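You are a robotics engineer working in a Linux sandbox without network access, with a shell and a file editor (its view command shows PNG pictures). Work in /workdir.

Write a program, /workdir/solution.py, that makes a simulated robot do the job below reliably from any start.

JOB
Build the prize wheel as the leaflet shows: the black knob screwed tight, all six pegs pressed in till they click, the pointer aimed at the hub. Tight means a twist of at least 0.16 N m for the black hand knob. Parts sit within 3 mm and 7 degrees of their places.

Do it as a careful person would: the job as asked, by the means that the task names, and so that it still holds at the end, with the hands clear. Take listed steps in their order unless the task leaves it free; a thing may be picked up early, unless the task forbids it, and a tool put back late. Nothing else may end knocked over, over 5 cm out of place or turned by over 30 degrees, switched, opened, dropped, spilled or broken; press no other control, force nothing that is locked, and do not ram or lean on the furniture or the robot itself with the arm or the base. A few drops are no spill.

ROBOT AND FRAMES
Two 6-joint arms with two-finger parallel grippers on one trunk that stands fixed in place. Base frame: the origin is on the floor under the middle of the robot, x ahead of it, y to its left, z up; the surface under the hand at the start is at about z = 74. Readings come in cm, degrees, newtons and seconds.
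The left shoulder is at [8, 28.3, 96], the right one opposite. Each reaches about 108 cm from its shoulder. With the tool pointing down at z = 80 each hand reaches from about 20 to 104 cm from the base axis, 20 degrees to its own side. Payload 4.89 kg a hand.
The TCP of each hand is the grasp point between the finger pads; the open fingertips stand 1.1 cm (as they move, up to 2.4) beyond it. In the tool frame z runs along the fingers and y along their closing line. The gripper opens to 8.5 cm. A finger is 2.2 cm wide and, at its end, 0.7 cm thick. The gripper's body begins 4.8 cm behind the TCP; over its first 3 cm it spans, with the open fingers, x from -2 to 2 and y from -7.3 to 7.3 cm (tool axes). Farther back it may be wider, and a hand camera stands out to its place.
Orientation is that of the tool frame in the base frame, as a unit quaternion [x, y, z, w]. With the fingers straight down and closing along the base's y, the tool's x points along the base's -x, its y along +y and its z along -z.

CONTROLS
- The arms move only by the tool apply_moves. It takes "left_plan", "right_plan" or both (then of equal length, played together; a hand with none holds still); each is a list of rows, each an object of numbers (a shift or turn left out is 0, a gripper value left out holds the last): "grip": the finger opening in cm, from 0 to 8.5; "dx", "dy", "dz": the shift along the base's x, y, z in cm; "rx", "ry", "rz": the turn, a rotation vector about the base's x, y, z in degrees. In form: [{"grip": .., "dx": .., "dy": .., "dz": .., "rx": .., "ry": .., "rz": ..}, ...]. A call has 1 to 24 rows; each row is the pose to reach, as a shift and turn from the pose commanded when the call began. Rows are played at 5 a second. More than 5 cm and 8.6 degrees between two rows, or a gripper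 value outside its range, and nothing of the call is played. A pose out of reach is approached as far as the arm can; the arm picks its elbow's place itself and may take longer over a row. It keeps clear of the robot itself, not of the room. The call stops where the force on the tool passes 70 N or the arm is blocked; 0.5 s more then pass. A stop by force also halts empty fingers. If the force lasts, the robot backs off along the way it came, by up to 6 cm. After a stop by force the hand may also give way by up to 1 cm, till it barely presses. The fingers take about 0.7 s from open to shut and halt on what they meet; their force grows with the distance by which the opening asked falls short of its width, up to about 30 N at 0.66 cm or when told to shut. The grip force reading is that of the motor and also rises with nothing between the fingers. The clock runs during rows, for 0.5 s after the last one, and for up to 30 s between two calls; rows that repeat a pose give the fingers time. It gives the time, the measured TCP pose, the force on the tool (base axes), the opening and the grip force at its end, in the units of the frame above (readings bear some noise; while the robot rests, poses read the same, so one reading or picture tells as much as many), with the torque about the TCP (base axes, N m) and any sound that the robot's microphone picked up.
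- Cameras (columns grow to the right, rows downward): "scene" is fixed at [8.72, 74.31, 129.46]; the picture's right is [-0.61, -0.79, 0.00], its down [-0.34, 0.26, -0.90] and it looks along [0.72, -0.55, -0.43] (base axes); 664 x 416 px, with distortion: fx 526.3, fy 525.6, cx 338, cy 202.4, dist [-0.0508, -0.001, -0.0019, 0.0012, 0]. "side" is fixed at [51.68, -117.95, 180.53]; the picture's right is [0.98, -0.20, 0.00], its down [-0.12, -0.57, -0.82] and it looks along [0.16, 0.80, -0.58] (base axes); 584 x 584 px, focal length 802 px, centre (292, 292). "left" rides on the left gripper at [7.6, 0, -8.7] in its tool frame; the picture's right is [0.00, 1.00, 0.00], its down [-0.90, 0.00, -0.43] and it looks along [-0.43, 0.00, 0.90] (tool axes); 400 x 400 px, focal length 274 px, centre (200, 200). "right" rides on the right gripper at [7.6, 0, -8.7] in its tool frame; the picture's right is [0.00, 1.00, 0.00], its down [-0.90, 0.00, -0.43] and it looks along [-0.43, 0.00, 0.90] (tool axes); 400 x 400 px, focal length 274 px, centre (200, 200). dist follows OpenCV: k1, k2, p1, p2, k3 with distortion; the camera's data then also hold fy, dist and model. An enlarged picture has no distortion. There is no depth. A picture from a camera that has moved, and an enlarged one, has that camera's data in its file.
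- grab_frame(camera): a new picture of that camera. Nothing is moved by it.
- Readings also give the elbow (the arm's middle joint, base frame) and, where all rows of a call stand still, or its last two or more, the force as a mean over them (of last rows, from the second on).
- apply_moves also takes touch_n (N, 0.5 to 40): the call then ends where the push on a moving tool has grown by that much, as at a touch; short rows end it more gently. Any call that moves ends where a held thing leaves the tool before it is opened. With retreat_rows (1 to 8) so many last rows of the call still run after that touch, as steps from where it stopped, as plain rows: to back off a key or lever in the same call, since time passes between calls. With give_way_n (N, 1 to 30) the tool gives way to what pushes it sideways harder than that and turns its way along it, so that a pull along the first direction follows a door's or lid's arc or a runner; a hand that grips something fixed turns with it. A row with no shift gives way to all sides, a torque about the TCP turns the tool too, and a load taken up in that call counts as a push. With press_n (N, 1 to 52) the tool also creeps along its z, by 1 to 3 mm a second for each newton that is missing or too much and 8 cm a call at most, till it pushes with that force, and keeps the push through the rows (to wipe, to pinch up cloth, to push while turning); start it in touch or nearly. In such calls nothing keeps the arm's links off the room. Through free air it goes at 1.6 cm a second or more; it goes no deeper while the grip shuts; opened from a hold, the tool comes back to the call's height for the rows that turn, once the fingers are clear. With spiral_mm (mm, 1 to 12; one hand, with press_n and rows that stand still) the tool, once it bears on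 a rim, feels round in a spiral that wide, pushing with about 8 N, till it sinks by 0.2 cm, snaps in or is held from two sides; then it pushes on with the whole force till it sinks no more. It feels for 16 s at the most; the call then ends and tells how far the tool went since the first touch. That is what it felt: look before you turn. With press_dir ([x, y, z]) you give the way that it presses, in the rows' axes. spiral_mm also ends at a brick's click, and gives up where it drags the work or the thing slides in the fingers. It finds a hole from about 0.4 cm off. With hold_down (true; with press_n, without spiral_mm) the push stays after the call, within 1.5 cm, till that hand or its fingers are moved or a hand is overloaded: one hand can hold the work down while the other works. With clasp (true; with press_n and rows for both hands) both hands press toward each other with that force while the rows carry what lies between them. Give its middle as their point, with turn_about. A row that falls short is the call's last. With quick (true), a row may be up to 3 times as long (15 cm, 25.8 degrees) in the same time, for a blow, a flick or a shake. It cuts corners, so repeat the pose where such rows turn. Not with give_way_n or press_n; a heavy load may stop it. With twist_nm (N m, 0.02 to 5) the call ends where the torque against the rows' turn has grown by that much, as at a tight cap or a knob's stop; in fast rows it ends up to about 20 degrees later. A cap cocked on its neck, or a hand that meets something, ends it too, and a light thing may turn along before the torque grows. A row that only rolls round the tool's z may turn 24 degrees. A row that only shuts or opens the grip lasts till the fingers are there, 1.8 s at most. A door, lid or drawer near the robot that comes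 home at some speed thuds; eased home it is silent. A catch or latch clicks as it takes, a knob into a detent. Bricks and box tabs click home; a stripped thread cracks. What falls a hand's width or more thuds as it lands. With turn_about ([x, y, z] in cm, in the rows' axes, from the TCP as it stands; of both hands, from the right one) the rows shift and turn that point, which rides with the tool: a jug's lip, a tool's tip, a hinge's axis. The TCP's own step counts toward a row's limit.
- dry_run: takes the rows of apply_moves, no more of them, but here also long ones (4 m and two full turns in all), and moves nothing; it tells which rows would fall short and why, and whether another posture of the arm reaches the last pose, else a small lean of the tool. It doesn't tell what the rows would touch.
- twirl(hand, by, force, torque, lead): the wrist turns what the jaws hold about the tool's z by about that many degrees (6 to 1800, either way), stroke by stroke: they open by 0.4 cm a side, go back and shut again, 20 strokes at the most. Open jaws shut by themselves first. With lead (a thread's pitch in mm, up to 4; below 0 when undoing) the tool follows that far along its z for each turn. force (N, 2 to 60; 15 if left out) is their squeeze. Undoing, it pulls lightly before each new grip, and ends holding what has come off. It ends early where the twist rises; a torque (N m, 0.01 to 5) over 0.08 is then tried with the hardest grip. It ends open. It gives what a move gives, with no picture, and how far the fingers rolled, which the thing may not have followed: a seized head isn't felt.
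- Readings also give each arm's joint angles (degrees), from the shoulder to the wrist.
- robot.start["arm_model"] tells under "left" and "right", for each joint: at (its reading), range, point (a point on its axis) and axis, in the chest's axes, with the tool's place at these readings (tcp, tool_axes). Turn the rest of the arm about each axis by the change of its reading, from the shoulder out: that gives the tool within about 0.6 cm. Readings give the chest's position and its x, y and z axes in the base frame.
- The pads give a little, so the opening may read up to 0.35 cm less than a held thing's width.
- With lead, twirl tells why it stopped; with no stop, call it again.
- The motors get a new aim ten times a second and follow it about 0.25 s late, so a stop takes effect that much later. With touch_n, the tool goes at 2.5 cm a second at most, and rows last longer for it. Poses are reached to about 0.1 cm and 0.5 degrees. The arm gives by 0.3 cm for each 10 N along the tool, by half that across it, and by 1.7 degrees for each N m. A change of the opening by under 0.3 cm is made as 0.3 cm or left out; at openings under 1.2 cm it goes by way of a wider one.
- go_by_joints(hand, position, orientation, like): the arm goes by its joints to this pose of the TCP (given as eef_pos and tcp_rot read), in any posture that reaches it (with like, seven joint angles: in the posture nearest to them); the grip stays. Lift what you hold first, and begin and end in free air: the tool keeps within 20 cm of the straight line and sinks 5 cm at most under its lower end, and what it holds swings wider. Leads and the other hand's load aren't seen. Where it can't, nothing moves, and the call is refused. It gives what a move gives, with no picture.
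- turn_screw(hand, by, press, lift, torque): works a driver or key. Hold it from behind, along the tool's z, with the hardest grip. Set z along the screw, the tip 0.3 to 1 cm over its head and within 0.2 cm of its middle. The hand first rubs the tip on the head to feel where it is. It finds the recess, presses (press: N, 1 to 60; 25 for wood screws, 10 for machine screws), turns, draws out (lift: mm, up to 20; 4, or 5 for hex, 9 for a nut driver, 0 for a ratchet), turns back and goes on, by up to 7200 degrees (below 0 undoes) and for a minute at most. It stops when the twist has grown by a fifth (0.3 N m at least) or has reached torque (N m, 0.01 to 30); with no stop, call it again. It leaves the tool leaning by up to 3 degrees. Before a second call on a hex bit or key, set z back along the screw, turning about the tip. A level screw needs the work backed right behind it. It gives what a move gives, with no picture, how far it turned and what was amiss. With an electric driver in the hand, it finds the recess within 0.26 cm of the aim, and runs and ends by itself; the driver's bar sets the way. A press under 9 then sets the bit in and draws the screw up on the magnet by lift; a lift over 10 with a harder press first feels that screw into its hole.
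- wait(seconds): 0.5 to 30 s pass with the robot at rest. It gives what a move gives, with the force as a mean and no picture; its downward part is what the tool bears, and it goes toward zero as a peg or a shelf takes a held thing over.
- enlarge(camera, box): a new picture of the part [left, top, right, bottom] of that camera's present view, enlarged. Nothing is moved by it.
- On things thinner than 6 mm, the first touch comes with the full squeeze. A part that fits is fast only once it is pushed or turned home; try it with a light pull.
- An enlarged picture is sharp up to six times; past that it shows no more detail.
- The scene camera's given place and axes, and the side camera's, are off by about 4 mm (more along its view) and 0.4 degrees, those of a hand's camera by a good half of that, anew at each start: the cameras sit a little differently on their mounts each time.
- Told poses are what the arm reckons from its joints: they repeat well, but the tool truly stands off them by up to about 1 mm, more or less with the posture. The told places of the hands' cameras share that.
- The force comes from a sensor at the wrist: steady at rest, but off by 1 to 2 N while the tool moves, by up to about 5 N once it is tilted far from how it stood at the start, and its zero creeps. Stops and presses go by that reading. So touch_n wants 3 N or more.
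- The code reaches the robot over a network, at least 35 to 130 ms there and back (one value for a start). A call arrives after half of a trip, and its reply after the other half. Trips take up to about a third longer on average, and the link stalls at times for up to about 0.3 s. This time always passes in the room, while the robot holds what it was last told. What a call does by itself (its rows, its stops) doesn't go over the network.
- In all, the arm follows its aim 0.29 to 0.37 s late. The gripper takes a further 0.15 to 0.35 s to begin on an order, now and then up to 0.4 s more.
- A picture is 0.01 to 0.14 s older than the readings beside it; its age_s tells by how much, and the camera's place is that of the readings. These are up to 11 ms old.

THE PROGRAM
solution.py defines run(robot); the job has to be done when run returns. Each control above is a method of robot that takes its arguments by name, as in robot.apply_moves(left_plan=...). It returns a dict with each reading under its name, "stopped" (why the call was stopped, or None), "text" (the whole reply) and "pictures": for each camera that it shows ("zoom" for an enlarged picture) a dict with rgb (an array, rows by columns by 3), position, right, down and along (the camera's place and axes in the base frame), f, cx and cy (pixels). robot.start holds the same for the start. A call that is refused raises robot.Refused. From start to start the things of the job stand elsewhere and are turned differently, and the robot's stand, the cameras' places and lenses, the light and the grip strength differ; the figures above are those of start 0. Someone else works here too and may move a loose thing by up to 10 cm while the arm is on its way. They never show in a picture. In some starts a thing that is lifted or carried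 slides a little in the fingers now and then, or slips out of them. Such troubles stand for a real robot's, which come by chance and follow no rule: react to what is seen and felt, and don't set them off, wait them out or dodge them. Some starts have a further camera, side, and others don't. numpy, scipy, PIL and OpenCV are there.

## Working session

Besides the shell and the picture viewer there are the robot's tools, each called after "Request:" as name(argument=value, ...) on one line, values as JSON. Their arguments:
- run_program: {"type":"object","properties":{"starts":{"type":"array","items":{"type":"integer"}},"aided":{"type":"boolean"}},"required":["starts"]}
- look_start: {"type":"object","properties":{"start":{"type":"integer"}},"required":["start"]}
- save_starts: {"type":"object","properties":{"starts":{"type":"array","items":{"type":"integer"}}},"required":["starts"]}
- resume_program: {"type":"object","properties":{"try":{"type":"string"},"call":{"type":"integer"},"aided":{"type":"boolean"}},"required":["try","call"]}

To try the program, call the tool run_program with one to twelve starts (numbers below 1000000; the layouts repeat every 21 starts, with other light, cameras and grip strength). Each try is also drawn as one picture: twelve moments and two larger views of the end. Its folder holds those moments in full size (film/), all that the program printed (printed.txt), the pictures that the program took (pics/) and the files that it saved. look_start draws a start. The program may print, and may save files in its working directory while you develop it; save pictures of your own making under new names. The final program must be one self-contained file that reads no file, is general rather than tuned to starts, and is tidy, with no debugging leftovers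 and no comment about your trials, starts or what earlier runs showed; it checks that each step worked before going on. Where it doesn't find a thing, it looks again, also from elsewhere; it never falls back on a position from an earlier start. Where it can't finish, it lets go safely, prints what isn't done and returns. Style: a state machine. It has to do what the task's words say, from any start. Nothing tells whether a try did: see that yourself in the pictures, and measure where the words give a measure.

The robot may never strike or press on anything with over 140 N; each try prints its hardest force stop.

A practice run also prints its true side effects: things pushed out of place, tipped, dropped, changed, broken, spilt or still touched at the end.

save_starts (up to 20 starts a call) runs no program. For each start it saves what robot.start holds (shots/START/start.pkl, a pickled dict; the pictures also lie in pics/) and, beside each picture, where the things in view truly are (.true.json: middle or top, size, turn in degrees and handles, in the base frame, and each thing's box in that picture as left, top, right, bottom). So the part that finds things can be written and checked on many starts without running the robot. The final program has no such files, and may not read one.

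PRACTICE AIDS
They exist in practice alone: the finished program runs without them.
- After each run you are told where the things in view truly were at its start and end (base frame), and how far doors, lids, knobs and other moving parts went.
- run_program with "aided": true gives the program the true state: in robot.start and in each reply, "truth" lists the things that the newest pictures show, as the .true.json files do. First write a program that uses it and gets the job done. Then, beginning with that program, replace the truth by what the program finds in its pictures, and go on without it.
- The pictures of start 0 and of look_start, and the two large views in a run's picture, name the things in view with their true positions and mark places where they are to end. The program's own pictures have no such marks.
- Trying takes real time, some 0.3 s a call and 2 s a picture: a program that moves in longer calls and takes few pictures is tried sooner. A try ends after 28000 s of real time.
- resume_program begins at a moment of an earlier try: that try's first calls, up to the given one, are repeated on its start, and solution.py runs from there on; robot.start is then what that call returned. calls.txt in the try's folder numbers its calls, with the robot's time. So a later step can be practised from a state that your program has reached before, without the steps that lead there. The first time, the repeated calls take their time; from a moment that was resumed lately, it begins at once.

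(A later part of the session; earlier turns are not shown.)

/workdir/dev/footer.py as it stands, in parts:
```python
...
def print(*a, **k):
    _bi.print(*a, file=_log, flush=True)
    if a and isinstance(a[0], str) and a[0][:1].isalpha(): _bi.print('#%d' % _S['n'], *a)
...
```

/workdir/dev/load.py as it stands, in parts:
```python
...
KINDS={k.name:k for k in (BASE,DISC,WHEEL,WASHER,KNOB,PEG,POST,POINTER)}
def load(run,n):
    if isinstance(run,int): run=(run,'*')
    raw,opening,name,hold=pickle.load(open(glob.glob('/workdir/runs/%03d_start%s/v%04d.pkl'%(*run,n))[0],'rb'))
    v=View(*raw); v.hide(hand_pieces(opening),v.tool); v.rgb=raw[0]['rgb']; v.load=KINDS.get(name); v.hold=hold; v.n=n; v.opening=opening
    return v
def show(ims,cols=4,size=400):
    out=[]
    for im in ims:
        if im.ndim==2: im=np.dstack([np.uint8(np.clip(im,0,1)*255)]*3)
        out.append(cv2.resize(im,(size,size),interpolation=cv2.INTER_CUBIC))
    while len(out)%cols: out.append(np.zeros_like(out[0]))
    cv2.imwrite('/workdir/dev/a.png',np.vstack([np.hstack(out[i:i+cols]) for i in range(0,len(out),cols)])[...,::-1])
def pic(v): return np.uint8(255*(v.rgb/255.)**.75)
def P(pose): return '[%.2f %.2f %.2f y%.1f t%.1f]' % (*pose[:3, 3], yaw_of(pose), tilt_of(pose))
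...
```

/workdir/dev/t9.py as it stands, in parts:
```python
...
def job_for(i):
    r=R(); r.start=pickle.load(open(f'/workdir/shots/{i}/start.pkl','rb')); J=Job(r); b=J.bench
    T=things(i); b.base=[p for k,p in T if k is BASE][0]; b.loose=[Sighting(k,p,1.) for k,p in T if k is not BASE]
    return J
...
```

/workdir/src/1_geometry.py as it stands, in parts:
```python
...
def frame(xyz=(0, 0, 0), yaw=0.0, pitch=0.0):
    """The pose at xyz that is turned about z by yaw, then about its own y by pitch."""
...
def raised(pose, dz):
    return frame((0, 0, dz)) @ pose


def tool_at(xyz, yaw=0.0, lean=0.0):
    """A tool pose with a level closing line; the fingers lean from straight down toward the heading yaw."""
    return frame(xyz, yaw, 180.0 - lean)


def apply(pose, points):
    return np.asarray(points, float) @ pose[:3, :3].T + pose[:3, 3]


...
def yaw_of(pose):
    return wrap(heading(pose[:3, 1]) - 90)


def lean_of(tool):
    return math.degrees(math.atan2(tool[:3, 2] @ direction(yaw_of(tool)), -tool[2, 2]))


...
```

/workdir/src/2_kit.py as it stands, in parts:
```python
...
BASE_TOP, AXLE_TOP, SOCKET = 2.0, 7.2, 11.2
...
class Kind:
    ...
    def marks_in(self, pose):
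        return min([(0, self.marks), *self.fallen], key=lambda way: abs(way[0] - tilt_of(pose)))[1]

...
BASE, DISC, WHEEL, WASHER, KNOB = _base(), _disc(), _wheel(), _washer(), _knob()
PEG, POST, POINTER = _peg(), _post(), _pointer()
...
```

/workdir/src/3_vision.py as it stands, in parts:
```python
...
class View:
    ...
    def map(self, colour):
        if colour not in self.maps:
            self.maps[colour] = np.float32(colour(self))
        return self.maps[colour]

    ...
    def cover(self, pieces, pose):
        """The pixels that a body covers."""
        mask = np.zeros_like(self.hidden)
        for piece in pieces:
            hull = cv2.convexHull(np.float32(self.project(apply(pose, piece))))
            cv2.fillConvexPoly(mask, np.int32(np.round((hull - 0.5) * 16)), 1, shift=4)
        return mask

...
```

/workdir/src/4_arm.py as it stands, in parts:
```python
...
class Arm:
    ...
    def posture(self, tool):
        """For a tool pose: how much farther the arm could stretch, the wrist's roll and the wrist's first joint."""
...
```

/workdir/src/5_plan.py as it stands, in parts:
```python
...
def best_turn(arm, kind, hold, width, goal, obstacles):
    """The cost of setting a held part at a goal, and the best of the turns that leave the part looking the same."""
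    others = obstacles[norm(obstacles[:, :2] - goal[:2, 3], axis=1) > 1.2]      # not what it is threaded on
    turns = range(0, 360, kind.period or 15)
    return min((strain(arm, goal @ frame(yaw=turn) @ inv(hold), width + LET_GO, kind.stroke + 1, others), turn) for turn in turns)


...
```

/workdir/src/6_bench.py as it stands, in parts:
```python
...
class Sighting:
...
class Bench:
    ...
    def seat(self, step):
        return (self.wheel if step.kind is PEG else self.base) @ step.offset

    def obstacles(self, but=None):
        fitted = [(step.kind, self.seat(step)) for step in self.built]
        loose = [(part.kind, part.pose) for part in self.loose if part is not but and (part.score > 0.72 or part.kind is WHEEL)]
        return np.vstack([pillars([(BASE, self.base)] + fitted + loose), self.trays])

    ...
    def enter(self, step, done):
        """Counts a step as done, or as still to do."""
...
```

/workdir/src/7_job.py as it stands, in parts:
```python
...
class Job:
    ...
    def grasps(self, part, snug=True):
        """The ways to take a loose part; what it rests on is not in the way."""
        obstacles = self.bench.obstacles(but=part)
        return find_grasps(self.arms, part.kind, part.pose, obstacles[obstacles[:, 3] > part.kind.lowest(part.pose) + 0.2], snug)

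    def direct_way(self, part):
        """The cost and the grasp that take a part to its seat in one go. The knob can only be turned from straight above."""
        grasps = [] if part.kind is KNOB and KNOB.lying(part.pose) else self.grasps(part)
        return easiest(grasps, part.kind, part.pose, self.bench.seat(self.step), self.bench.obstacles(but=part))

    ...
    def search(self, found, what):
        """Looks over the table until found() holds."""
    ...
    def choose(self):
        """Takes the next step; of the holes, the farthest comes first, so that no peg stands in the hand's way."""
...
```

Request:
run_program(starts=[15,18,17,19], aided=true)

```text
start 15: the program ran to its end; ended at 2561 s after 1205 calls; force stops 0; side effects: wheel knob on the floor; cart cup teal was pushed out of place; picture: runs/023_start15/film.png
truly, at the start (base frame, cm): walnut wheel base middle [81.4, 5.9, 77.6], turned -94.0 degrees; white bearing disc middle [65.0, 37.0, 74.4], turned -177.0 degrees; rainbow wheel middle [81.2, 31.9, 75.4], turned 98.0 degrees; thick brass washer middle [88.5, -21.5, 76.3], turned -90.0 degrees; square pointer post middle [88.5, -11.3, 77.3], turned -90.0 degrees; red pointer middle [88.7, -16.4, 76.6], turned 4.0 degrees; white wheel peg middle [71.2, -13.4, 76.2], turned -90.0 degrees; white wheel peg middle [75.8, -13.4, 76.2], turned -90.0 degrees; white wheel peg middle [71.2, -18.0, 76.2], turned -90.0 degrees; white wheel peg middle [75.8, -18.0, 76.2], turned -90.0 degrees; white wheel peg middle [71.2, -22.6, 76.2], turned -90.0 degrees; white wheel peg middle [75.8, -22.6, 76.2], turned -90.0 degrees; black hand knob middle [65.7, 9.2, 75.3], turned -167.0 degrees
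truly, at the end (base frame, cm): walnut wheel base middle [81.4, 5.9, 77.6], turned -94.0 degrees; white bearing disc middle [81.6, 7.7, 76.4], turned 149.0 degrees; rainbow wheel middle [81.6, 7.7, 78.2], turned -97.0 degrees; thick brass washer middle [81.6, 7.7, 79.8], turned 179.0 degrees; square pointer post middle [88.5, -11.3, 77.3], turned -90.0 degrees; red pointer middle [88.7, -16.4, 76.6], turned 4.0 degrees; white wheel peg middle [71.2, -13.4, 76.2], turned -90.0 degrees; white wheel peg middle [75.8, -13.4, 76.2], turned -90.0 degrees; white wheel peg middle [71.2, -18.0, 76.2], turned -90.0 degrees; white wheel peg middle [75.8, -18.0, 76.2], turned -90.0 degrees; white wheel peg middle [71.2, -22.6, 76.2], turned -90.0 degrees; white wheel peg middle [75.8, -22.6, 76.2], turned -90.0 degrees; black hand knob middle [76.9, 11.6, 1.7], turned -167.0 degrees; gold ball finial middle [68.5, 57.0, 75.1], turned -90.0 degrees; gold ball finial middle [68.5, 62.5, 75.1], turned -90.0 degrees; candy chalkboard middle [68.5, 71.3, 78.4], turned -90.0 degrees
#80 DROP wheel at [82.98 14.92]
#81 aim: the wheel slipped out of the fingers
#124 DROP washer at [84.34 -4.15]
#125 aim: the washer slipped out of the fingers
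#165 DROP knob at [79.53  7.84]
#166 aim: the knob slipped out of the fingers
#274 pick: the knob is not where it was
#307 find: the knob is nowhere to be seen
#386 pick: the knob is not where it was
#440 pick: the knob is not where it was
#525 find: the knob is nowhere to be seen
#677 find: the knob is nowhere to be seen
#886 find: the knob is nowhere to be seen
#1047 find: the knob is nowhere to be seen
#1150 find: the knob is nowhere to be seen
#1203 pick: the fingers did not get hold of the knob
#1205 not done: knob, peg, peg, peg, peg, peg, peg, post, pointer

start 18: the program ran to its end; ended at 1280 s after 679 calls; force stops 0; side effects: none; picture: runs/023_start18/film.png
truly, at the start (base frame, cm): walnut wheel base middle [86.0, 13.9, 77.6], turned -5.0 degrees; white bearing disc middle [70.1, 30.7, 74.4], turned -58.0 degrees; rainbow wheel middle [87.8, 41.1, 75.4], turned -113.0 degrees; thick brass washer middle [88.5, -11.5, 76.3], turned -90.0 degrees; square pointer post middle [88.5, -1.3, 77.3], turned -90.0 degrees; red pointer middle [88.1, -6.5, 76.6], turned 0.0 degrees; white wheel peg middle [71.2, -3.4, 76.2], turned -90.0 degrees; white wheel peg middle [75.8, -3.4, 76.2], turned -90.0 degrees; white wheel peg middle [71.2, -8.0, 76.2], turned -90.0 degrees; white wheel peg middle [75.8, -8.0, 76.2], turned -90.0 degrees; white wheel peg middle [71.2, -12.6, 76.2], turned -90.0 degrees; white wheel peg middle [75.8, -12.6, 76.2], turned -90.0 degrees; black hand knob middle [65.6, 7.1, 75.3], turned -10.0 degrees; gold ball finial middle [68.5, 67.0, 75.1], turned -90.0 degrees
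truly, at the end (base frame, cm): walnut wheel base middle [85.9, 13.7, 77.6], turned -12.0 degrees; white bearing disc middle [84.1, 14.1, 76.4], turned -66.0 degrees; rainbow wheel middle [84.1, 14.1, 78.2], turned -12.0 degrees; thick brass washer middle [84.1, 14.1, 79.8], turned -147.0 degrees; square pointer post middle [89.5, 3.8, 75.0], turned -41.0 degrees; red pointer middle [88.1, -6.5, 76.6], turned 0.0 degrees; white wheel peg middle [89.1, 19.6, 78.4], turned -72.0 degrees; white wheel peg middle [81.9, 21.1, 78.4], turned 175.0 degrees; white wheel peg middle [86.3, 7.1, 78.4], turned -73.0 degrees; white wheel peg middle [76.9, 15.7, 78.4], turned 4.0 degrees; white wheel peg middle [91.3, 12.5, 78.4], turned -73.0 degrees; white wheel peg middle [79.1, 8.6, 78.5], turned 64.0 degrees; black hand knob middle [84.1, 14.1, 81.5], turned 0.0 degrees; gold ball finial middle [68.5, 67.0, 75.1], turned -90.0 degrees; gold ball finial middle [68.5, 72.5, 75.1], turned -90.0 degrees
#54 DROP disc at [81.62 16.94]
#55 aim: the disc slipped out of the fingers
#92 DROP wheel at [85.47 24.3 ]
#93 aim: the wheel slipped out of the fingers
#151 set_down: the washer slipped out of the fingers
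#190 DROP knob at [82.14 13.3 ]
#191 aim: the knob slipped out of the fingers
#357 DROP peg at [77.62 -0.59]
#358 aim: the peg slipped out of the fingers
#426 DROP peg at [76.62 -0.08]
#427 aim: the peg slipped out of the fingers
#466 DROP peg at [76.73 13.37]
#467 aim: the peg slipped out of the fingers
#535 DROP post at [94.68 11.14]
#536 aim: the post slipped out of the fingers
#546 plan: no hand can take the post where it is
#566 plan: no hand can take the post where it is
#577 plan: no hand can take the post where it is
#588 plan: no hand can take the post where it is
#598 plan: no hand can take the post where it is
#608 plan: no hand can take the post where it is
#619 plan: no hand can take the post where it is
#630 plan: no hand can take the post where it is
#640 plan: no hand can take the post where it is
#650 plan: no hand can take the post where it is
#666 plan: no hand can take the post where it is
#677 plan: no hand can take the post where it is
#679 not done: post, pointer

start 17: the program ran to its end; ended at 2003 s after 916 calls; force stops 0; side effects: none; picture: runs/023_start17/film.png
truly, at the start (base frame, cm): walnut wheel base middle [90.2, 10.2, 77.6], turned -73.0 degrees; white bearing disc middle [71.2, 22.1, 74.4], turned -177.0 degrees; rainbow wheel middle [88.5, 38.4, 75.4], turned -23.0 degrees; thick brass washer middle [93.5, -21.5, 76.3], turned -90.0 degrees; square pointer post middle [93.5, -11.3, 77.3], turned -90.0 degrees; red pointer middle [93.1, -16.5, 76.6], turned 0.0 degrees; white wheel peg middle [76.2, -13.4, 76.2], turned -90.0 degrees; white wheel peg middle [80.8, -13.4, 76.2], turned -90.0 degrees; white wheel peg middle [76.2, -18.0, 76.2], turned -90.0 degrees; white wheel peg middle [80.8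, -18.0, 76.2], turned -90.0 degrees; white wheel peg middle [76.2, -22.6, 76.2], turned -90.0 degrees; white wheel peg middle [80.8, -22.6, 76.2], turned -90.0 degrees; black hand knob middle [69.2, -6.0, 75.3], turned 26.0 degrees; gold ball finial middle [73.5, 57.0, 75.1], turned -90.0 degrees
truly, at the end (base frame, cm): walnut wheel base middle [90.1, 10.1, 77.6], turned -75.0 degrees; white bearing disc middle [89.6, 11.9, 76.4], turned 168.0 degrees; rainbow wheel middle [89.6, 11.9, 78.2], turned -75.0 degrees; thick brass washer middle [89.6, 11.9, 79.8], turned -121.0 degrees; square pointer post middle [92.6, 1.2, 77.2], turned -165.0 degrees; red pointer middle [75.0, 8.2, 74.5], turned 31.0 degrees; white wheel peg middle [96.8, 10.0, 78.4], turned -75.0 degrees; white wheel peg middle [94.9, 17.1, 78.4], turned -60.0 degrees; white wheel peg middle [91.5, 4.8, 78.4], turned -91.0 degrees; white wheel peg middle [87.7, 19.1, 78.4], turned -78.0 degrees; white wheel peg middle [84.4, 6.7, 78.4], turned -61.0 degrees; white wheel peg middle [82.5, 13.9, 78.4], turned 60.0 degrees; black hand knob middle [89.6, 12.0, 81.5], turned 54.0 degrees; gold ball finial middle [73.5, 57.0, 75.1], turned -90.0 degrees; gold ball finial middle [73.5, 62.5, 75.1], turned -90.0 degrees; candy chalkboard middle [73.5, 71.3, 78.4], turned -90.0 degrees
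#149 DROP knob at [88.17 10.66]
#150 aim: the knob slipped out of the fingers
#319 DROP peg at [ 81.31 -17.63]
#320 aim: the peg slipped out of the fingers
#370 DROP peg at [84.17  1.07]
#371 aim: the peg slipped out of the fingers
#411 DROP peg at [ 81.19 -10.71]
#412 aim: the peg slipped out of the fingers
#468 DROP post at [76.54 -0.78]
#469 set_down: the post slipped out of the fingers
#539 DROP pointer at [77.22  2.62]
#540 set_down: the pointer slipped out of the fingers
#916 not done: pointer

start 19: the program ran to its end; ended at 1143 s after 569 calls; force stops 0; side effects: none; picture: runs/023_start19/film.png
truly, at the start (base frame, cm): walnut wheel base middle [83.6, 8.2, 77.6], turned -92.0 degrees; white bearing disc middle [66.3, 15.8, 74.4], turned -151.0 degrees; rainbow wheel middle [79.4, 40.1, 75.4], turned 140.0 degrees; thick brass washer middle [83.5, -21.5, 76.3], turned -90.0 degrees; square pointer post middle [83.5, -11.3, 77.3], turned -90.0 degrees; red pointer middle [83.9, -16.4, 76.6], turned 4.0 degrees; white wheel peg middle [66.2, -13.4, 76.2], turned -90.0 degrees; white wheel peg middle [70.8, -13.4, 76.2], turned -90.0 degrees; white wheel peg middle [66.2, -18.0, 76.2], turned -90.0 degrees; white wheel peg middle [70.8, -18.0, 76.2], turned -90.0 degrees; white wheel peg middle [66.2, -22.6, 76.2], turned -90.0 degrees; white wheel peg middle [70.8, -22.6, 76.2], turned -90.0 degrees; black hand knob middle [66.1, 5.1, 75.3], turned -16.0 degrees; gold ball finial middle [63.5, 57.0, 75.1], turned -90.0 degrees; orange candy cup middle [72.5, 60.0, 75.7], turned -90.0 degrees
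truly, at the end (base frame, cm): walnut wheel base middle [83.5, 8.1, 77.6], turned -93.0 degrees; white bearing disc middle [83.6, 10.0, 76.4], turned -156.0 degrees; rainbow wheel middle [83.6, 10.0, 78.2], turned -93.0 degrees; thick brass washer middle [83.6, 10.0, 79.8], turned -93.0 degrees; square pointer post middle [82.9, -1.1, 77.2], turned -3.0 degrees; red pointer middle [83.0, -0.8, 79.1], turned -93.0 degrees; white wheel peg middle [89.8, 6.0, 78.4], turned -62.0 degrees; white wheel peg middle [90.2, 13.3, 78.4], turned -62.0 degrees; white wheel peg middle [77.0, 6.7, 78.4], turned -78.0 degrees; white wheel peg middle [83.2, 2.7, 78.4], turned -109.0 degrees; white wheel peg middle [84.0, 17.4, 78.5], turned -136.0 degrees; white wheel peg middle [77.4, 14.1, 78.5], turned -96.0 degrees; black hand knob middle [83.6, 10.0, 81.5], turned -27.0 degrees; gold ball finial middle [63.5, 57.0, 75.1], turned -90.0 degrees; gold ball finial middle [63.5, 62.5, 75.1], turned -90.0 degrees; candy chalkboard middle [63.5, 71.3, 78.4], turned -90.0 degrees
#131 DROP knob at [74.55  7.52]
#132 aim: the knob slipped out of the fingers
#284 aim: the peg slipped out of the fingers
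#346 DROP peg at [82.75  2.54]
#347 aim: the peg slipped out of the fingers
#387 DROP peg at [83.88 17.28]
#388 aim: the peg slipped out of the fingers
#449 DROP peg at [76.13  7.3 ]
#450 aim: the peg slipped out of the fingers
#499 DROP post at [83.22 -6.89]
#500 aim: the post slipped out of the fingers
#536 DROP pointer at [83.81 -8.31]
#537 aim: the pointer slipped out of the fingers
#569 the prize wheel is built
```

```bash
cd /workdir; grep "measure v" runs/023_start15/log.txt | awk '{q=substr($NF,2); if (q>0.4) print}' | cut -c1-150 | tail -22; python3 dev/brief.py '023_start17' | cut -c1-200 | tail -32;  grep -A2 "measure v" runs/023_start17/log.txt | grep "pointer\|grasp" | head -8; grep "  grasp" runs/023_start17/log.txt | tail -14; grep "measure v" runs/023_start18/log.txt | tail -3
```

```text
      measure v43 disc 2 guesses -> [64.97 36.92 -0.00 y-0.0 t0.0] q0.98
      measure v69 wheel 2 guesses -> [85.67 28.03 0.00 y99.2 t0.0] q0.97
      measure v88 wheel 2 guesses -> [84.12 20.38 1.50 y99.3 t9.2] q0.99
      measure v114 washer 2 guesses -> [88.50 -21.51 2.05 y-0.0 t0.0] q0.94
      measure v135 washer 2 guesses -> [84.18 -6.17 0.00 y-0.0 t0.0] q0.94
      measure v154 knob 5 guesses -> [65.62 9.13 0.00 y13.4 t0.0] q1.00
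      measure v265 knob 5 guesses -> [76.49 68.81 2.40 y-48.3 t58.0] q0.51
      measure v368 knob 5 guesses -> [76.70 67.97 2.14 y5.0 t37.5] q0.58
      measure v395 knob 5 guesses -> [78.08 68.36 2.12 y-125.6 t37.8] q0.64
      measure v424 knob 5 guesses -> [90.85 20.74 2.66 y-19.9 t37.7] q0.65
      measure v464 knob 1 guesses -> [92.22 -2.21 9.45 y-108.2 t84.4] q0.46
      measure v560 knob 2 guesses -> [98.93 8.67 5.49 y-43.8 t90.0] q0.40
      measure v694 knob 5 guesses -> [92.74 20.47 2.16 y-174.8 t39.6] q0.65
      measure v950 knob 5 guesses -> [66.89 -1.37 2.40 y101.2 t58.0] q0.41
      measure v955 knob 5 guesses -> [66.56 -1.53 2.40 y92.2 t58.0] q0.44
      measure v1077 knob 1 guesses -> [65.57 2.71 -1.84 y-70.9 t69.9] q0.41
      measure v1164 knob 1 guesses -> [97.91 -3.08 -2.71 y22.1 t58.6] q0.40
      measure v1191 knob 5 guesses -> [67.62 -0.79 2.40 y148.6 t58.0] q0.54
wash:
wash: r#108 l-0 <set_down>
wash: l#126 l-0 g-0.01 w-0
knob: l#145 l0 !!DROP knob at [88.17 10.66] !!aim: the knob slipped out of the fingers <recover>
knob: l#163 l0 tw 0.18 0.22 0.26 0.27 w+1
peg: l#251 l15 g0.49 <click> g0.16 snap w-0
peg: l#272 l5 g0.47 <click> g0.15 snap w-0
peg: l#292 l6 g0.49 <click> g0.17 snap w+0
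peg: r#315 l3 thud !!DROP peg at [ 81.31 -17.63] !!aim: the peg slipped out of the fingers <recover>
peg:
peg: r#342 l3 g0.44 <click> g0.11 snap w-1
peg: l#366 l14 thud !!DROP peg at [84.17  1.07] !!aim: the peg slipped out of the fingers <recover>
peg: l#385 l-0 g0.50 <click> g0.21 snap w+0
peg: r#407 l9 !!DROP peg at [ 81.19 -10.71] !!aim: the peg slipped out of the fingers <recover>
peg: l#430 l29 g0.69 g0.66 SPIRAL#440 g0.07 <click> g0.01 snap w-1
post: r#464 l6 thud !!DROP post at [76.54 -0.78] !!set_down: the post slipped out of the fingers <recover>
post:
post:
post: l#499 l14 g0.03 w-1
poin: r#535 l0 thud !!DROP pointer at [77.22  2.62] !!set_down: the pointer slipped out of the fingers <recover>
poin: r#569 l-0 <set_down>
poin: r#600 l-0 <set_down>
poin: r#632 l-0 <set_down>
poin: r#662 l0 <set_down>
poin: r#692 l-0 <set_down>
poin: r#723 l0 <set_down>
poin: r#755 l-0 <set_down>
poin: r#785 l0 <set_down>
poin: r#815 l-0 <set_down>
poin: r#846 l0 <set_down>
poin: r#878 l-0 <set_down>
poin: r#908 l-0 <set_down> !!not done: pointer
      measure v514 pointer 2 guesses -> [93.50 -16.56 2.05 y-0.1 t0.0] q0.98
== plan pointer  cpu 48
      measure v547 pointer 2 guesses -> [79.78 -1.21 -0.00 y0.4 t0.0] q0.98
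== plan pointer  cpu 51
      measure v580 pointer 2 guesses -> [70.29 10.73 0.00 y30.0 t0.1] q0.97
== plan pointer  cpu 59
      measure v611 pointer 2 guesses -> [76.05 7.53 -0.00 y30.3 t0.0] q0.97
== plan pointer  cpu 64
   grasp left [81.67 -4.17 5.11 y0.1 l15.0] 1.6 True False
   grasp right [93.95 -16.56 4.51 y-0.1 l-0.0] 0.9 True [70.63 10.70 0.00 y29.9 t0.0]
   grasp right [80.23 -1.20 2.46 y0.4 l0.0] 0.1 True [70.29 10.70 0.00 y30.4 t0.0]
   grasp right [70.69 10.95 2.46 y30.0 l-0.0] 0.0 True [75.91 7.48 0.00 y30.0 t0.1]
   grasp right [76.43 7.75 2.46 y30.3 l0.0] 0.0 True [70.14 11.47 0.00 y30.3 t0.0]
   grasp right [70.53 11.75 2.46 y30.4 l-0.0] 0.0 True [75.69 7.40 0.00 y30.4 t0.0]
   grasp right [76.17 7.66 2.46 y30.5 l-0.1] 0.0 True [70.14 11.83 0.01 y30.5 t0.2]
   grasp right [70.59 12.06 2.47 y30.5 l-0.1] 0.0 True [75.69 7.95 0.01 y30.5 t0.2]
   grasp right [76.17 8.19 2.46 y30.4 l0.0] 0.0 True [70.19 12.26 0.00 y30.4 t0.0]
   grasp right [70.61 12.56 2.46 y30.4 l-0.0] 0.0 True [75.33 7.93 0.00 y30.4 t0.0]
   grasp right [75.76 8.14 2.46 y30.9 l-0.0] 0.0 True [70.15 12.72 0.00 y30.9 t0.0]
   grasp right [70.55 12.99 2.46 y30.9 l0.0] 0.0 True [75.41 8.34 0.00 y30.9 t0.0]
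   grasp right [75.84 8.58 2.46 y31.1 l0.0] 0.0 True [69.86 12.70 0.00 y31.1 t0.0]
   grasp right [70.27 12.95 2.46 y31.2 l-0.0] 0.0 True [75.37 8.32 0.00 y31.2 t0.0]
      measure v658 post 2 guesses -> [89.42 4.01 -1.63 y49.4 t0.0] q0.52
      measure v663 post 2 guesses -> [90.33 4.67 1.00 y-130.8 t90.0] q0.74
      measure v674 post 3 guesses -> [90.33 4.69 1.00 y-130.9 t90.0] q0.85
```

```bash
cd /workdir; grep -A1 "off_cloth" runs/023_start17/log.txt | tail -2; cat > dev/t23.py <<'EOF'
exec(open('/workdir/dev/t9.py').read().split("if __name__")[0])
J=job_for(17); b=J.bench; b.base=frame((89.62,11.95,0),-75)
for _ in range(11):
    J.choose(); b.loose=[p for p in b.loose if p.kind is not J.step.kind]; b.enter(J.step,True)
J.choose(); b.loose=[]; seat=b.seat(J.step); print(P(seat))
part=Sighting(POINTER,frame((70.29,10.73,0),30),1); b.loose=[part]
print(J.direct_way(part))
for g in J.grasps(part):
    hold=inv(g.tool)@part.pose; T=seat@inv(hold)
    print(g.arm.name,'%.0f %.0f c%.1f'%(yaw_of(g.tool),lean_of(g.tool),g.cost),'-> yaw %.0f'%yaw_of(T),'spare %.1f roll %.0f'%g.arm.posture(raised(T,2.2))[:2],best_turn(g.arm,POINTER,hold,g.width,seat,b.obstacles(but=part)))
EOF
python3 dev/t23.py
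```

```text
      fit v545 off_cloth q1.00 [ 0.01 -0.01  0.   -0.    0.    5.56]
        -> [89.57 11.88 0.00 y-74.4 t0.0]
[92.52 1.13 4.60 y-75.0 t0.0]
(inf, None)
right 30 0 c0.0 -> yaw -75 spare -4.7 roll -93 (inf, 0)
right 30 -3 c0.3 -> yaw -75 spare -4.5 roll -92 (inf, 0)
right 30 3 c0.3 -> yaw -75 spare -5.0 roll -94 (inf, 0)
left 30 0 c0.4 -> yaw -75 spare -4.1 roll -58 (inf, 0)
right 30 -6 c0.6 -> yaw -75 spare -4.2 roll -92 (inf, 0)
right 30 6 c0.6 -> yaw -75 spare -5.3 roll -95 (inf, 0)
left 30 -3 c0.7 -> yaw -75 spare -5.0 roll -57 (inf, 0)
left 30 3 c0.7 -> yaw -75 spare -3.2 roll -58 (inf, 0)
left 30 -6 c1.0 -> yaw -75 spare -6.0 roll -56 (inf, 0)
right 30 -10 c1.0 -> yaw -75 spare -3.9 roll -91 (inf, 0)
right 30 10 c1.0 -> yaw -75 spare -5.7 roll -96 (inf, 0)
left 30 6 c1.0 -> yaw -75 spare -2.3 roll -59 (inf, 0)
left 30 -10 c1.4 -> yaw -75 spare -7.2 roll -55 (inf, 0)
left 30 10 c1.5 -> yaw -75 spare -1.2 roll -59 (inf, 0)
left -150 0 c3.7 -> yaw 105 spare -4.1 roll 122 (inf, 0)
left -150 -3 c4.0 -> yaw 105 spare -3.2 roll 122 (inf, 0)
left -150 3 c4.1 -> yaw 105 spare -5.0 roll 123 (inf, 0)
left -150 -6 c4.2 -> yaw 105 spare -2.3 roll 121 (inf, 0)
left -150 6 c4.4 -> yaw 105 spare -6.0 roll 124 (inf, 0)
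left -150 -10 c4.6 -> yaw 105 spare -1.2 roll 121 (inf, 0)
left -150 10 c4.9 -> yaw 105 spare -7.2 roll 125 (inf, 0)
```

```bash
cd /workdir; cat > /tmp/b.py <<'EOF'
import re,glob,numpy as np
for f in sorted(glob.glob('/workdir/runs/0*/log.txt')):
    L=open(f).read(); m=re.findall(r'fit v(\d+) off_cloth q(\S+).*\n\s+-> \[(\S+) (\S+) \S+ y(\S+)',L)
    P=np.array([[float(x) for x in r] for r in m if float(r[1])>.7])
    if len(P)<2: continue
    d=np.linalg.norm(P[:,2:4]-P[0,2:4],axis=1)
    s=re.search(r'   base \[(\S+) (\S+)',L)
    if d.max()>1.5 or (s and np.hypot(float(s[1])-P[0,2],float(s[2])-P[0,3])>2.5): print(f.split('/')[-2],s and s.groups(),P[0],P[np.argmax(d>1.5)],d.max())
EOF
python3 /tmp/b.py; python3 - <<'EOF'
exec(open('/workdir/dev/t9.py').read().split("if __name__")[0])
for i in range(20):
    J=job_for(i); b=J.bench
    ax=b.base[:3,3]; so=apply(b.base,(SOCKET,0,0))
    print(i,ax[:2],'%.0f'%yaw_of(b.base),'axle spare',['%.1f'%a.posture(tool_at(ax+(0,0,11.5),0))[0] for a in J.arms],'socket',['%.1f'%a.posture(tool_at(so+(0,0,9.3),0))[0] for a in J.arms])
EOF
```

```text
019_start11 ('89.98', '23.17') [  41.      0.72   90.22   28.5  -108.4 ] [  41.      0.72   90.22   28.5  -108.4 ] 0.04123105625616927
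021_start7 ('80.09', '-2.20') [ 40.     1.    80.7    0.92 -96.4 ] [ 40.     1.    80.7    0.92 -96.4 ] 0.08602325267042467
0 [86.98 20.19] -108 axle spare ['7.6', '-10.5'] socket ['7.8', '-1.2']
1 [82.1  13.38] -93 axle spare ['10.2', '-2.6'] socket ['6.5', '4.4']
2 [88.38 15.93] -176 axle spare ['5.1', '-9.1'] socket ['15.8', '0.6']
3 [87.07  5.98] -92 axle spare ['2.8', '-2.7'] socket ['-1.6', '3.2']
4 [83.03 11.55] -100 axle spare ['8.7', '-2.3'] socket ['6.1', '5.6']
5 [86.76  6.26] -98 axle spare ['3.2', '-2.5'] socket ['-0.1', '4.4']
6 [80.26  9.27] -70 axle spare ['10.3', '1.3'] socket ['2.6', '3.8']
7 [80.7   0.87] -96 axle spare ['6.2', '5.4'] socket ['1.7', '11.8']
8 [89.17 23.15] -80 axle spare ['6.2', '-14.1'] socket ['1.7', '-9.0']
9 [88.36  7.67] -95 axle spare ['2.3', '-4.6'] socket ['-1.4', '1.8']
10 [81.58 13.65] 14 axle spare ['10.8', '-2.3'] socket ['1.7', '-12.4']
11 [90.46 22.57] -95 axle spare ['4.8', '-14.7'] socket ['3.0', '-7.2']
12 [86.07 20.87] -83 axle spare ['8.7', '-10.2'] socket ['4.3', '-4.6']
13 [87.6  20.88] -93 axle spare ['7.2', '-11.5'] socket ['4.7', '-4.2']
14 [84.03  5.3 ] 6 axle spare ['5.3', '0.3'] socket ['-4.1', '-9.6']
15 [81.53  7.78] -94 axle spare ['8.6', '1.1'] socket ['4.4', '7.7']
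16 [88.93 19.48] -94 axle spare ['5.6', '-11.7'] socket ['3.1', '-4.5']
17 [89.65 12.  ] -73 axle spare ['2.7', '-8.0'] socket ['-4.1', '-5.2']
18 [84.13 14.06] -5 axle spare ['8.5', '-4.6'] socket ['-2.0', '-13.1']
19 [83.67 10.08] -92 axle spare ['7.5', '-2.0'] socket ['3.4', '4.4']
```

```bash
cd /workdir; cat > /tmp/v.py <<'EOF'
exec(open('/workdir/dev/load.py').read())
show([pic(load((23,s),n)) for s,n in ((18,674),(18,677),(15,265),(15,395),(15,424),(15,950),(15,1191),(15,694))],4,400)
EOF
python3 /tmp/v.py
```

```text
(no output)
```

View /workdir/dev/a.png

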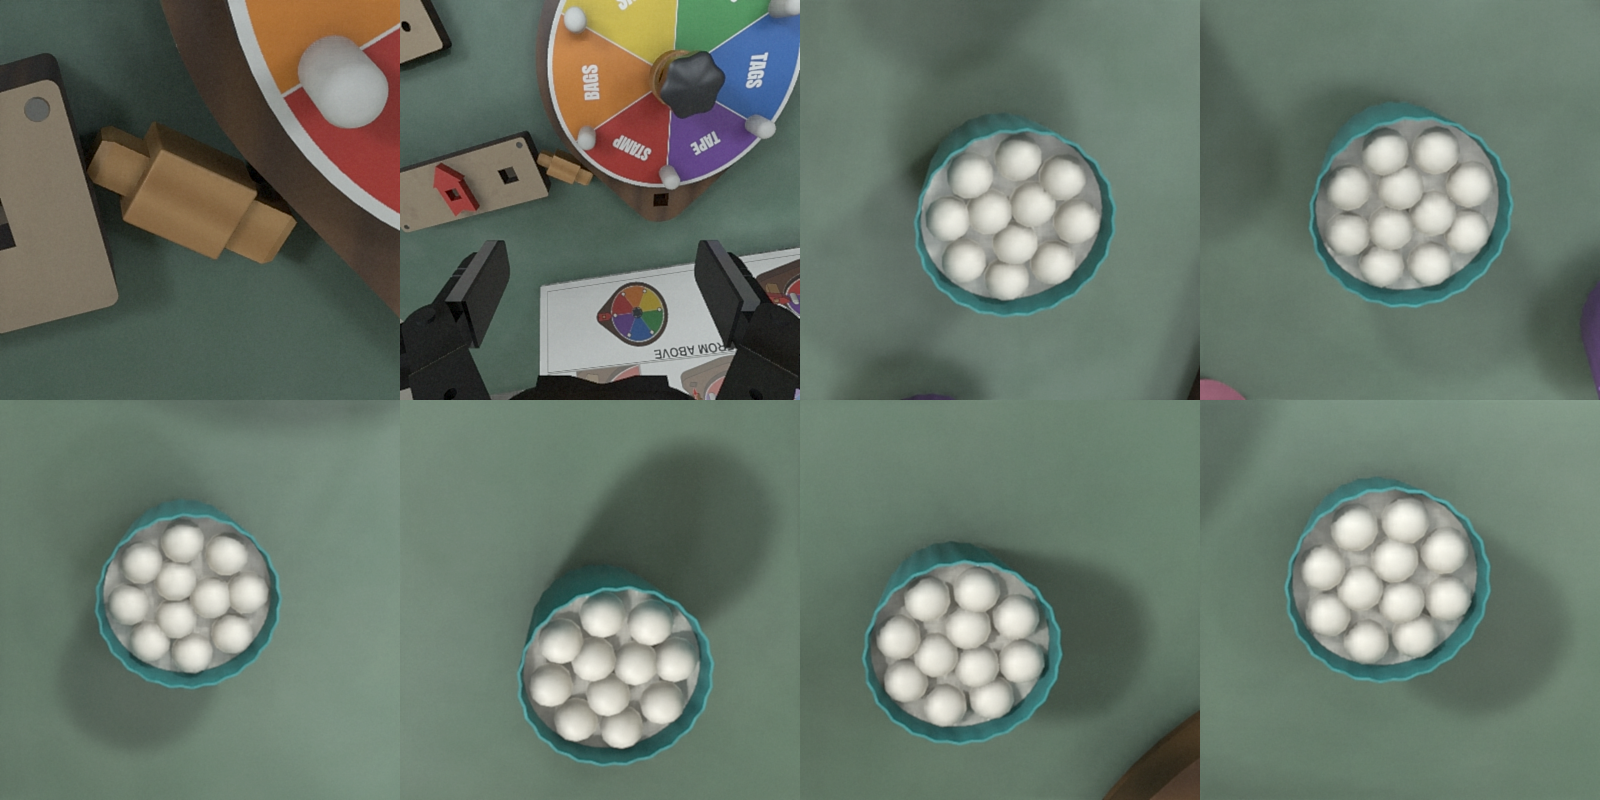

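```bash
cd /workdir; cat > dev/t24.py <<'EOF'
exec(open('/workdir/dev/load.py').read())
import re
S={}
for f in sorted(glob.glob('/workdir/runs/02*/log.txt')):
    run=tuple(map(int,re.search(r'(\d+)_start(\d+)',f).groups()))
    for m in re.finditer(r'measure v(\d+) (\w+) \d+ guesses -> \[(\S+) (\S+) (\S+) y(\S+) t(\S+)\] q(\S+)',open(f).read()):
        k=KINDS[m[2]]; q=float(m[8]); t=float(m[7])
        if q<.47 or k is WHEEL or min(abs(t-a) for a in (0,58,90,180))>.5: continue
        pose=frame(tuple(map(float,m.groups()[2:5])),float(m[6]),t); v=load(run,int(m[1]))
        pieces,colour=k.marks_in(pose)[0]; c=v.cover(pieces,pose)&(1-v.hidden)
        S.setdefault((k.name,t>30),[]).append((round(float((v.map(k.blob)*c).sum()/max(c.sum(),1)),2),q,*run,int(m[1])))
for k,R in S.items(): R.sort(); print(k,len(R),'median',R[len(R)//2][0],R[:9])
EOF
python3 dev/t24.py
```

```text
('disc', False) 20 median 0.93 [(0.91, 0.95, 23, 17, 43), (0.91, 0.96, 23, 19, 55), (0.91, 0.97, 22, 17, 43), (0.91, 0.99, 21, 17, 74), (0.92, 0.94, 20, 17, 43), (0.92, 0.96, 21, 17, 43), (0.92, 1.0, 21, 17, 62), (0.92, 1.0, 22, 18, 43), (0.92, 1.0, 23, 18, 43)]
('washer', False) 29 median 0.77 [(0.53, 0.81, 22, 15, 127), (0.7, 0.98, 21, 14, 116), (0.71, 0.88, 22, 17, 150), (0.73, 0.87, 23, 17, 119), (0.73, 0.93, 20, 17, 117), (0.73, 0.94, 21, 17, 147), (0.76, 0.95, 22, 17, 128), (0.76, 0.97, 20, 17, 96), (0.76, 0.97, 23, 17, 97)]
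('knob', False) 29 median 0.97 [(0.95, 0.93, 23, 17, 157), (0.95, 0.99, 21, 17, 166), (0.95, 1.0, 20, 17, 136), (0.95, 1.0, 22, 17, 169), (0.96, 0.99, 23, 18, 179), (0.96, 1.0, 20, 2, 124), (0.96, 1.0, 21, 17, 185), (0.96, 1.0, 23, 17, 138), (0.97, 0.96, 23, 18, 198)]
('peg', False) 55 median 0.92 [(0.87, 0.93, 23, 17, 336), (0.88, 0.86, 23, 19, 354), (0.88, 1.0, 23, 19, 275), (0.89, 0.96, 20, 13, 326), (0.89, 0.98, 20, 13, 306), (0.89, 0.99, 21, 17, 339), (0.89, 0.99, 23, 17, 266), (0.89, 1.0, 20, 13, 242), (0.89, 1.0, 23, 19, 313)]
('post', False) 10 median 0.94 [(0.58, 0.74, 23, 19, 507), (0.72, 0.52, 23, 18, 658), (0.9, 0.96, 23, 17, 492), (0.92, 0.99, 23, 19, 489), (0.94, 0.97, 20, 17, 352), (0.94, 1.0, 23, 17, 452), (0.95, 0.96, 20, 13, 353), (0.98, 0.98, 20, 2, 337), (0.98, 0.99, 22, 16, 440)]
('pointer', False) 21 median 0.87 [(0.74, 0.98, 23, 17, 547), (0.77, 0.94, 23, 17, 857), (0.77, 0.97, 23, 17, 611), (0.79, 0.94, 23, 17, 734), (0.82, 0.97, 23, 17, 672), (0.82, 0.98, 23, 17, 795), (0.87, 0.97, 23, 17, 580), (0.87, 0.97, 23, 17, 703), (0.87, 0.97, 23, 17, 826)]
('knob', True) 13 median 0.87 [(0.29, 0.54, 23, 15, 1191), (0.32, 0.48, 22, 18, 1219), (0.32, 0.51, 23, 15, 265), (0.81, 0.5, 22, 17, 544), (0.81, 0.55, 22, 17, 1287), (0.86, 0.54, 22, 17, 869), (0.87, 0.72, 22, 16, 164), (0.87, 0.8, 23, 19, 160), (0.89, 0.68, 21, 14, 252)]
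('peg', True) 13 median 0.94 [(0.76, 0.82, 23, 19, 395), (0.85, 0.9, 23, 17, 422), (0.92, 0.93, 21, 17, 534), (0.94, 0.87, 21, 17, 442), (0.94, 0.89, 23, 18, 434), (0.94, 0.91, 21, 17, 504), (0.94, 0.93, 21, 17, 475), (0.95, 0.88, 22, 16, 357), (0.95, 0.88, 23, 18, 393)]
('post', True) 14 median 0.93 [(0.83, 0.72, 23, 18, 574), (0.84, 0.7, 23, 18, 616), (0.85, 0.74, 23, 18, 663), (0.9, 0.74, 23, 18, 563), (0.9, 0.76, 23, 18, 605), (0.9, 0.76, 23, 18, 647), (0.92, 0.84, 23, 18, 595), (0.93, 0.85, 23, 18, 543), (0.93, 0.85, 23, 18, 637)]
```

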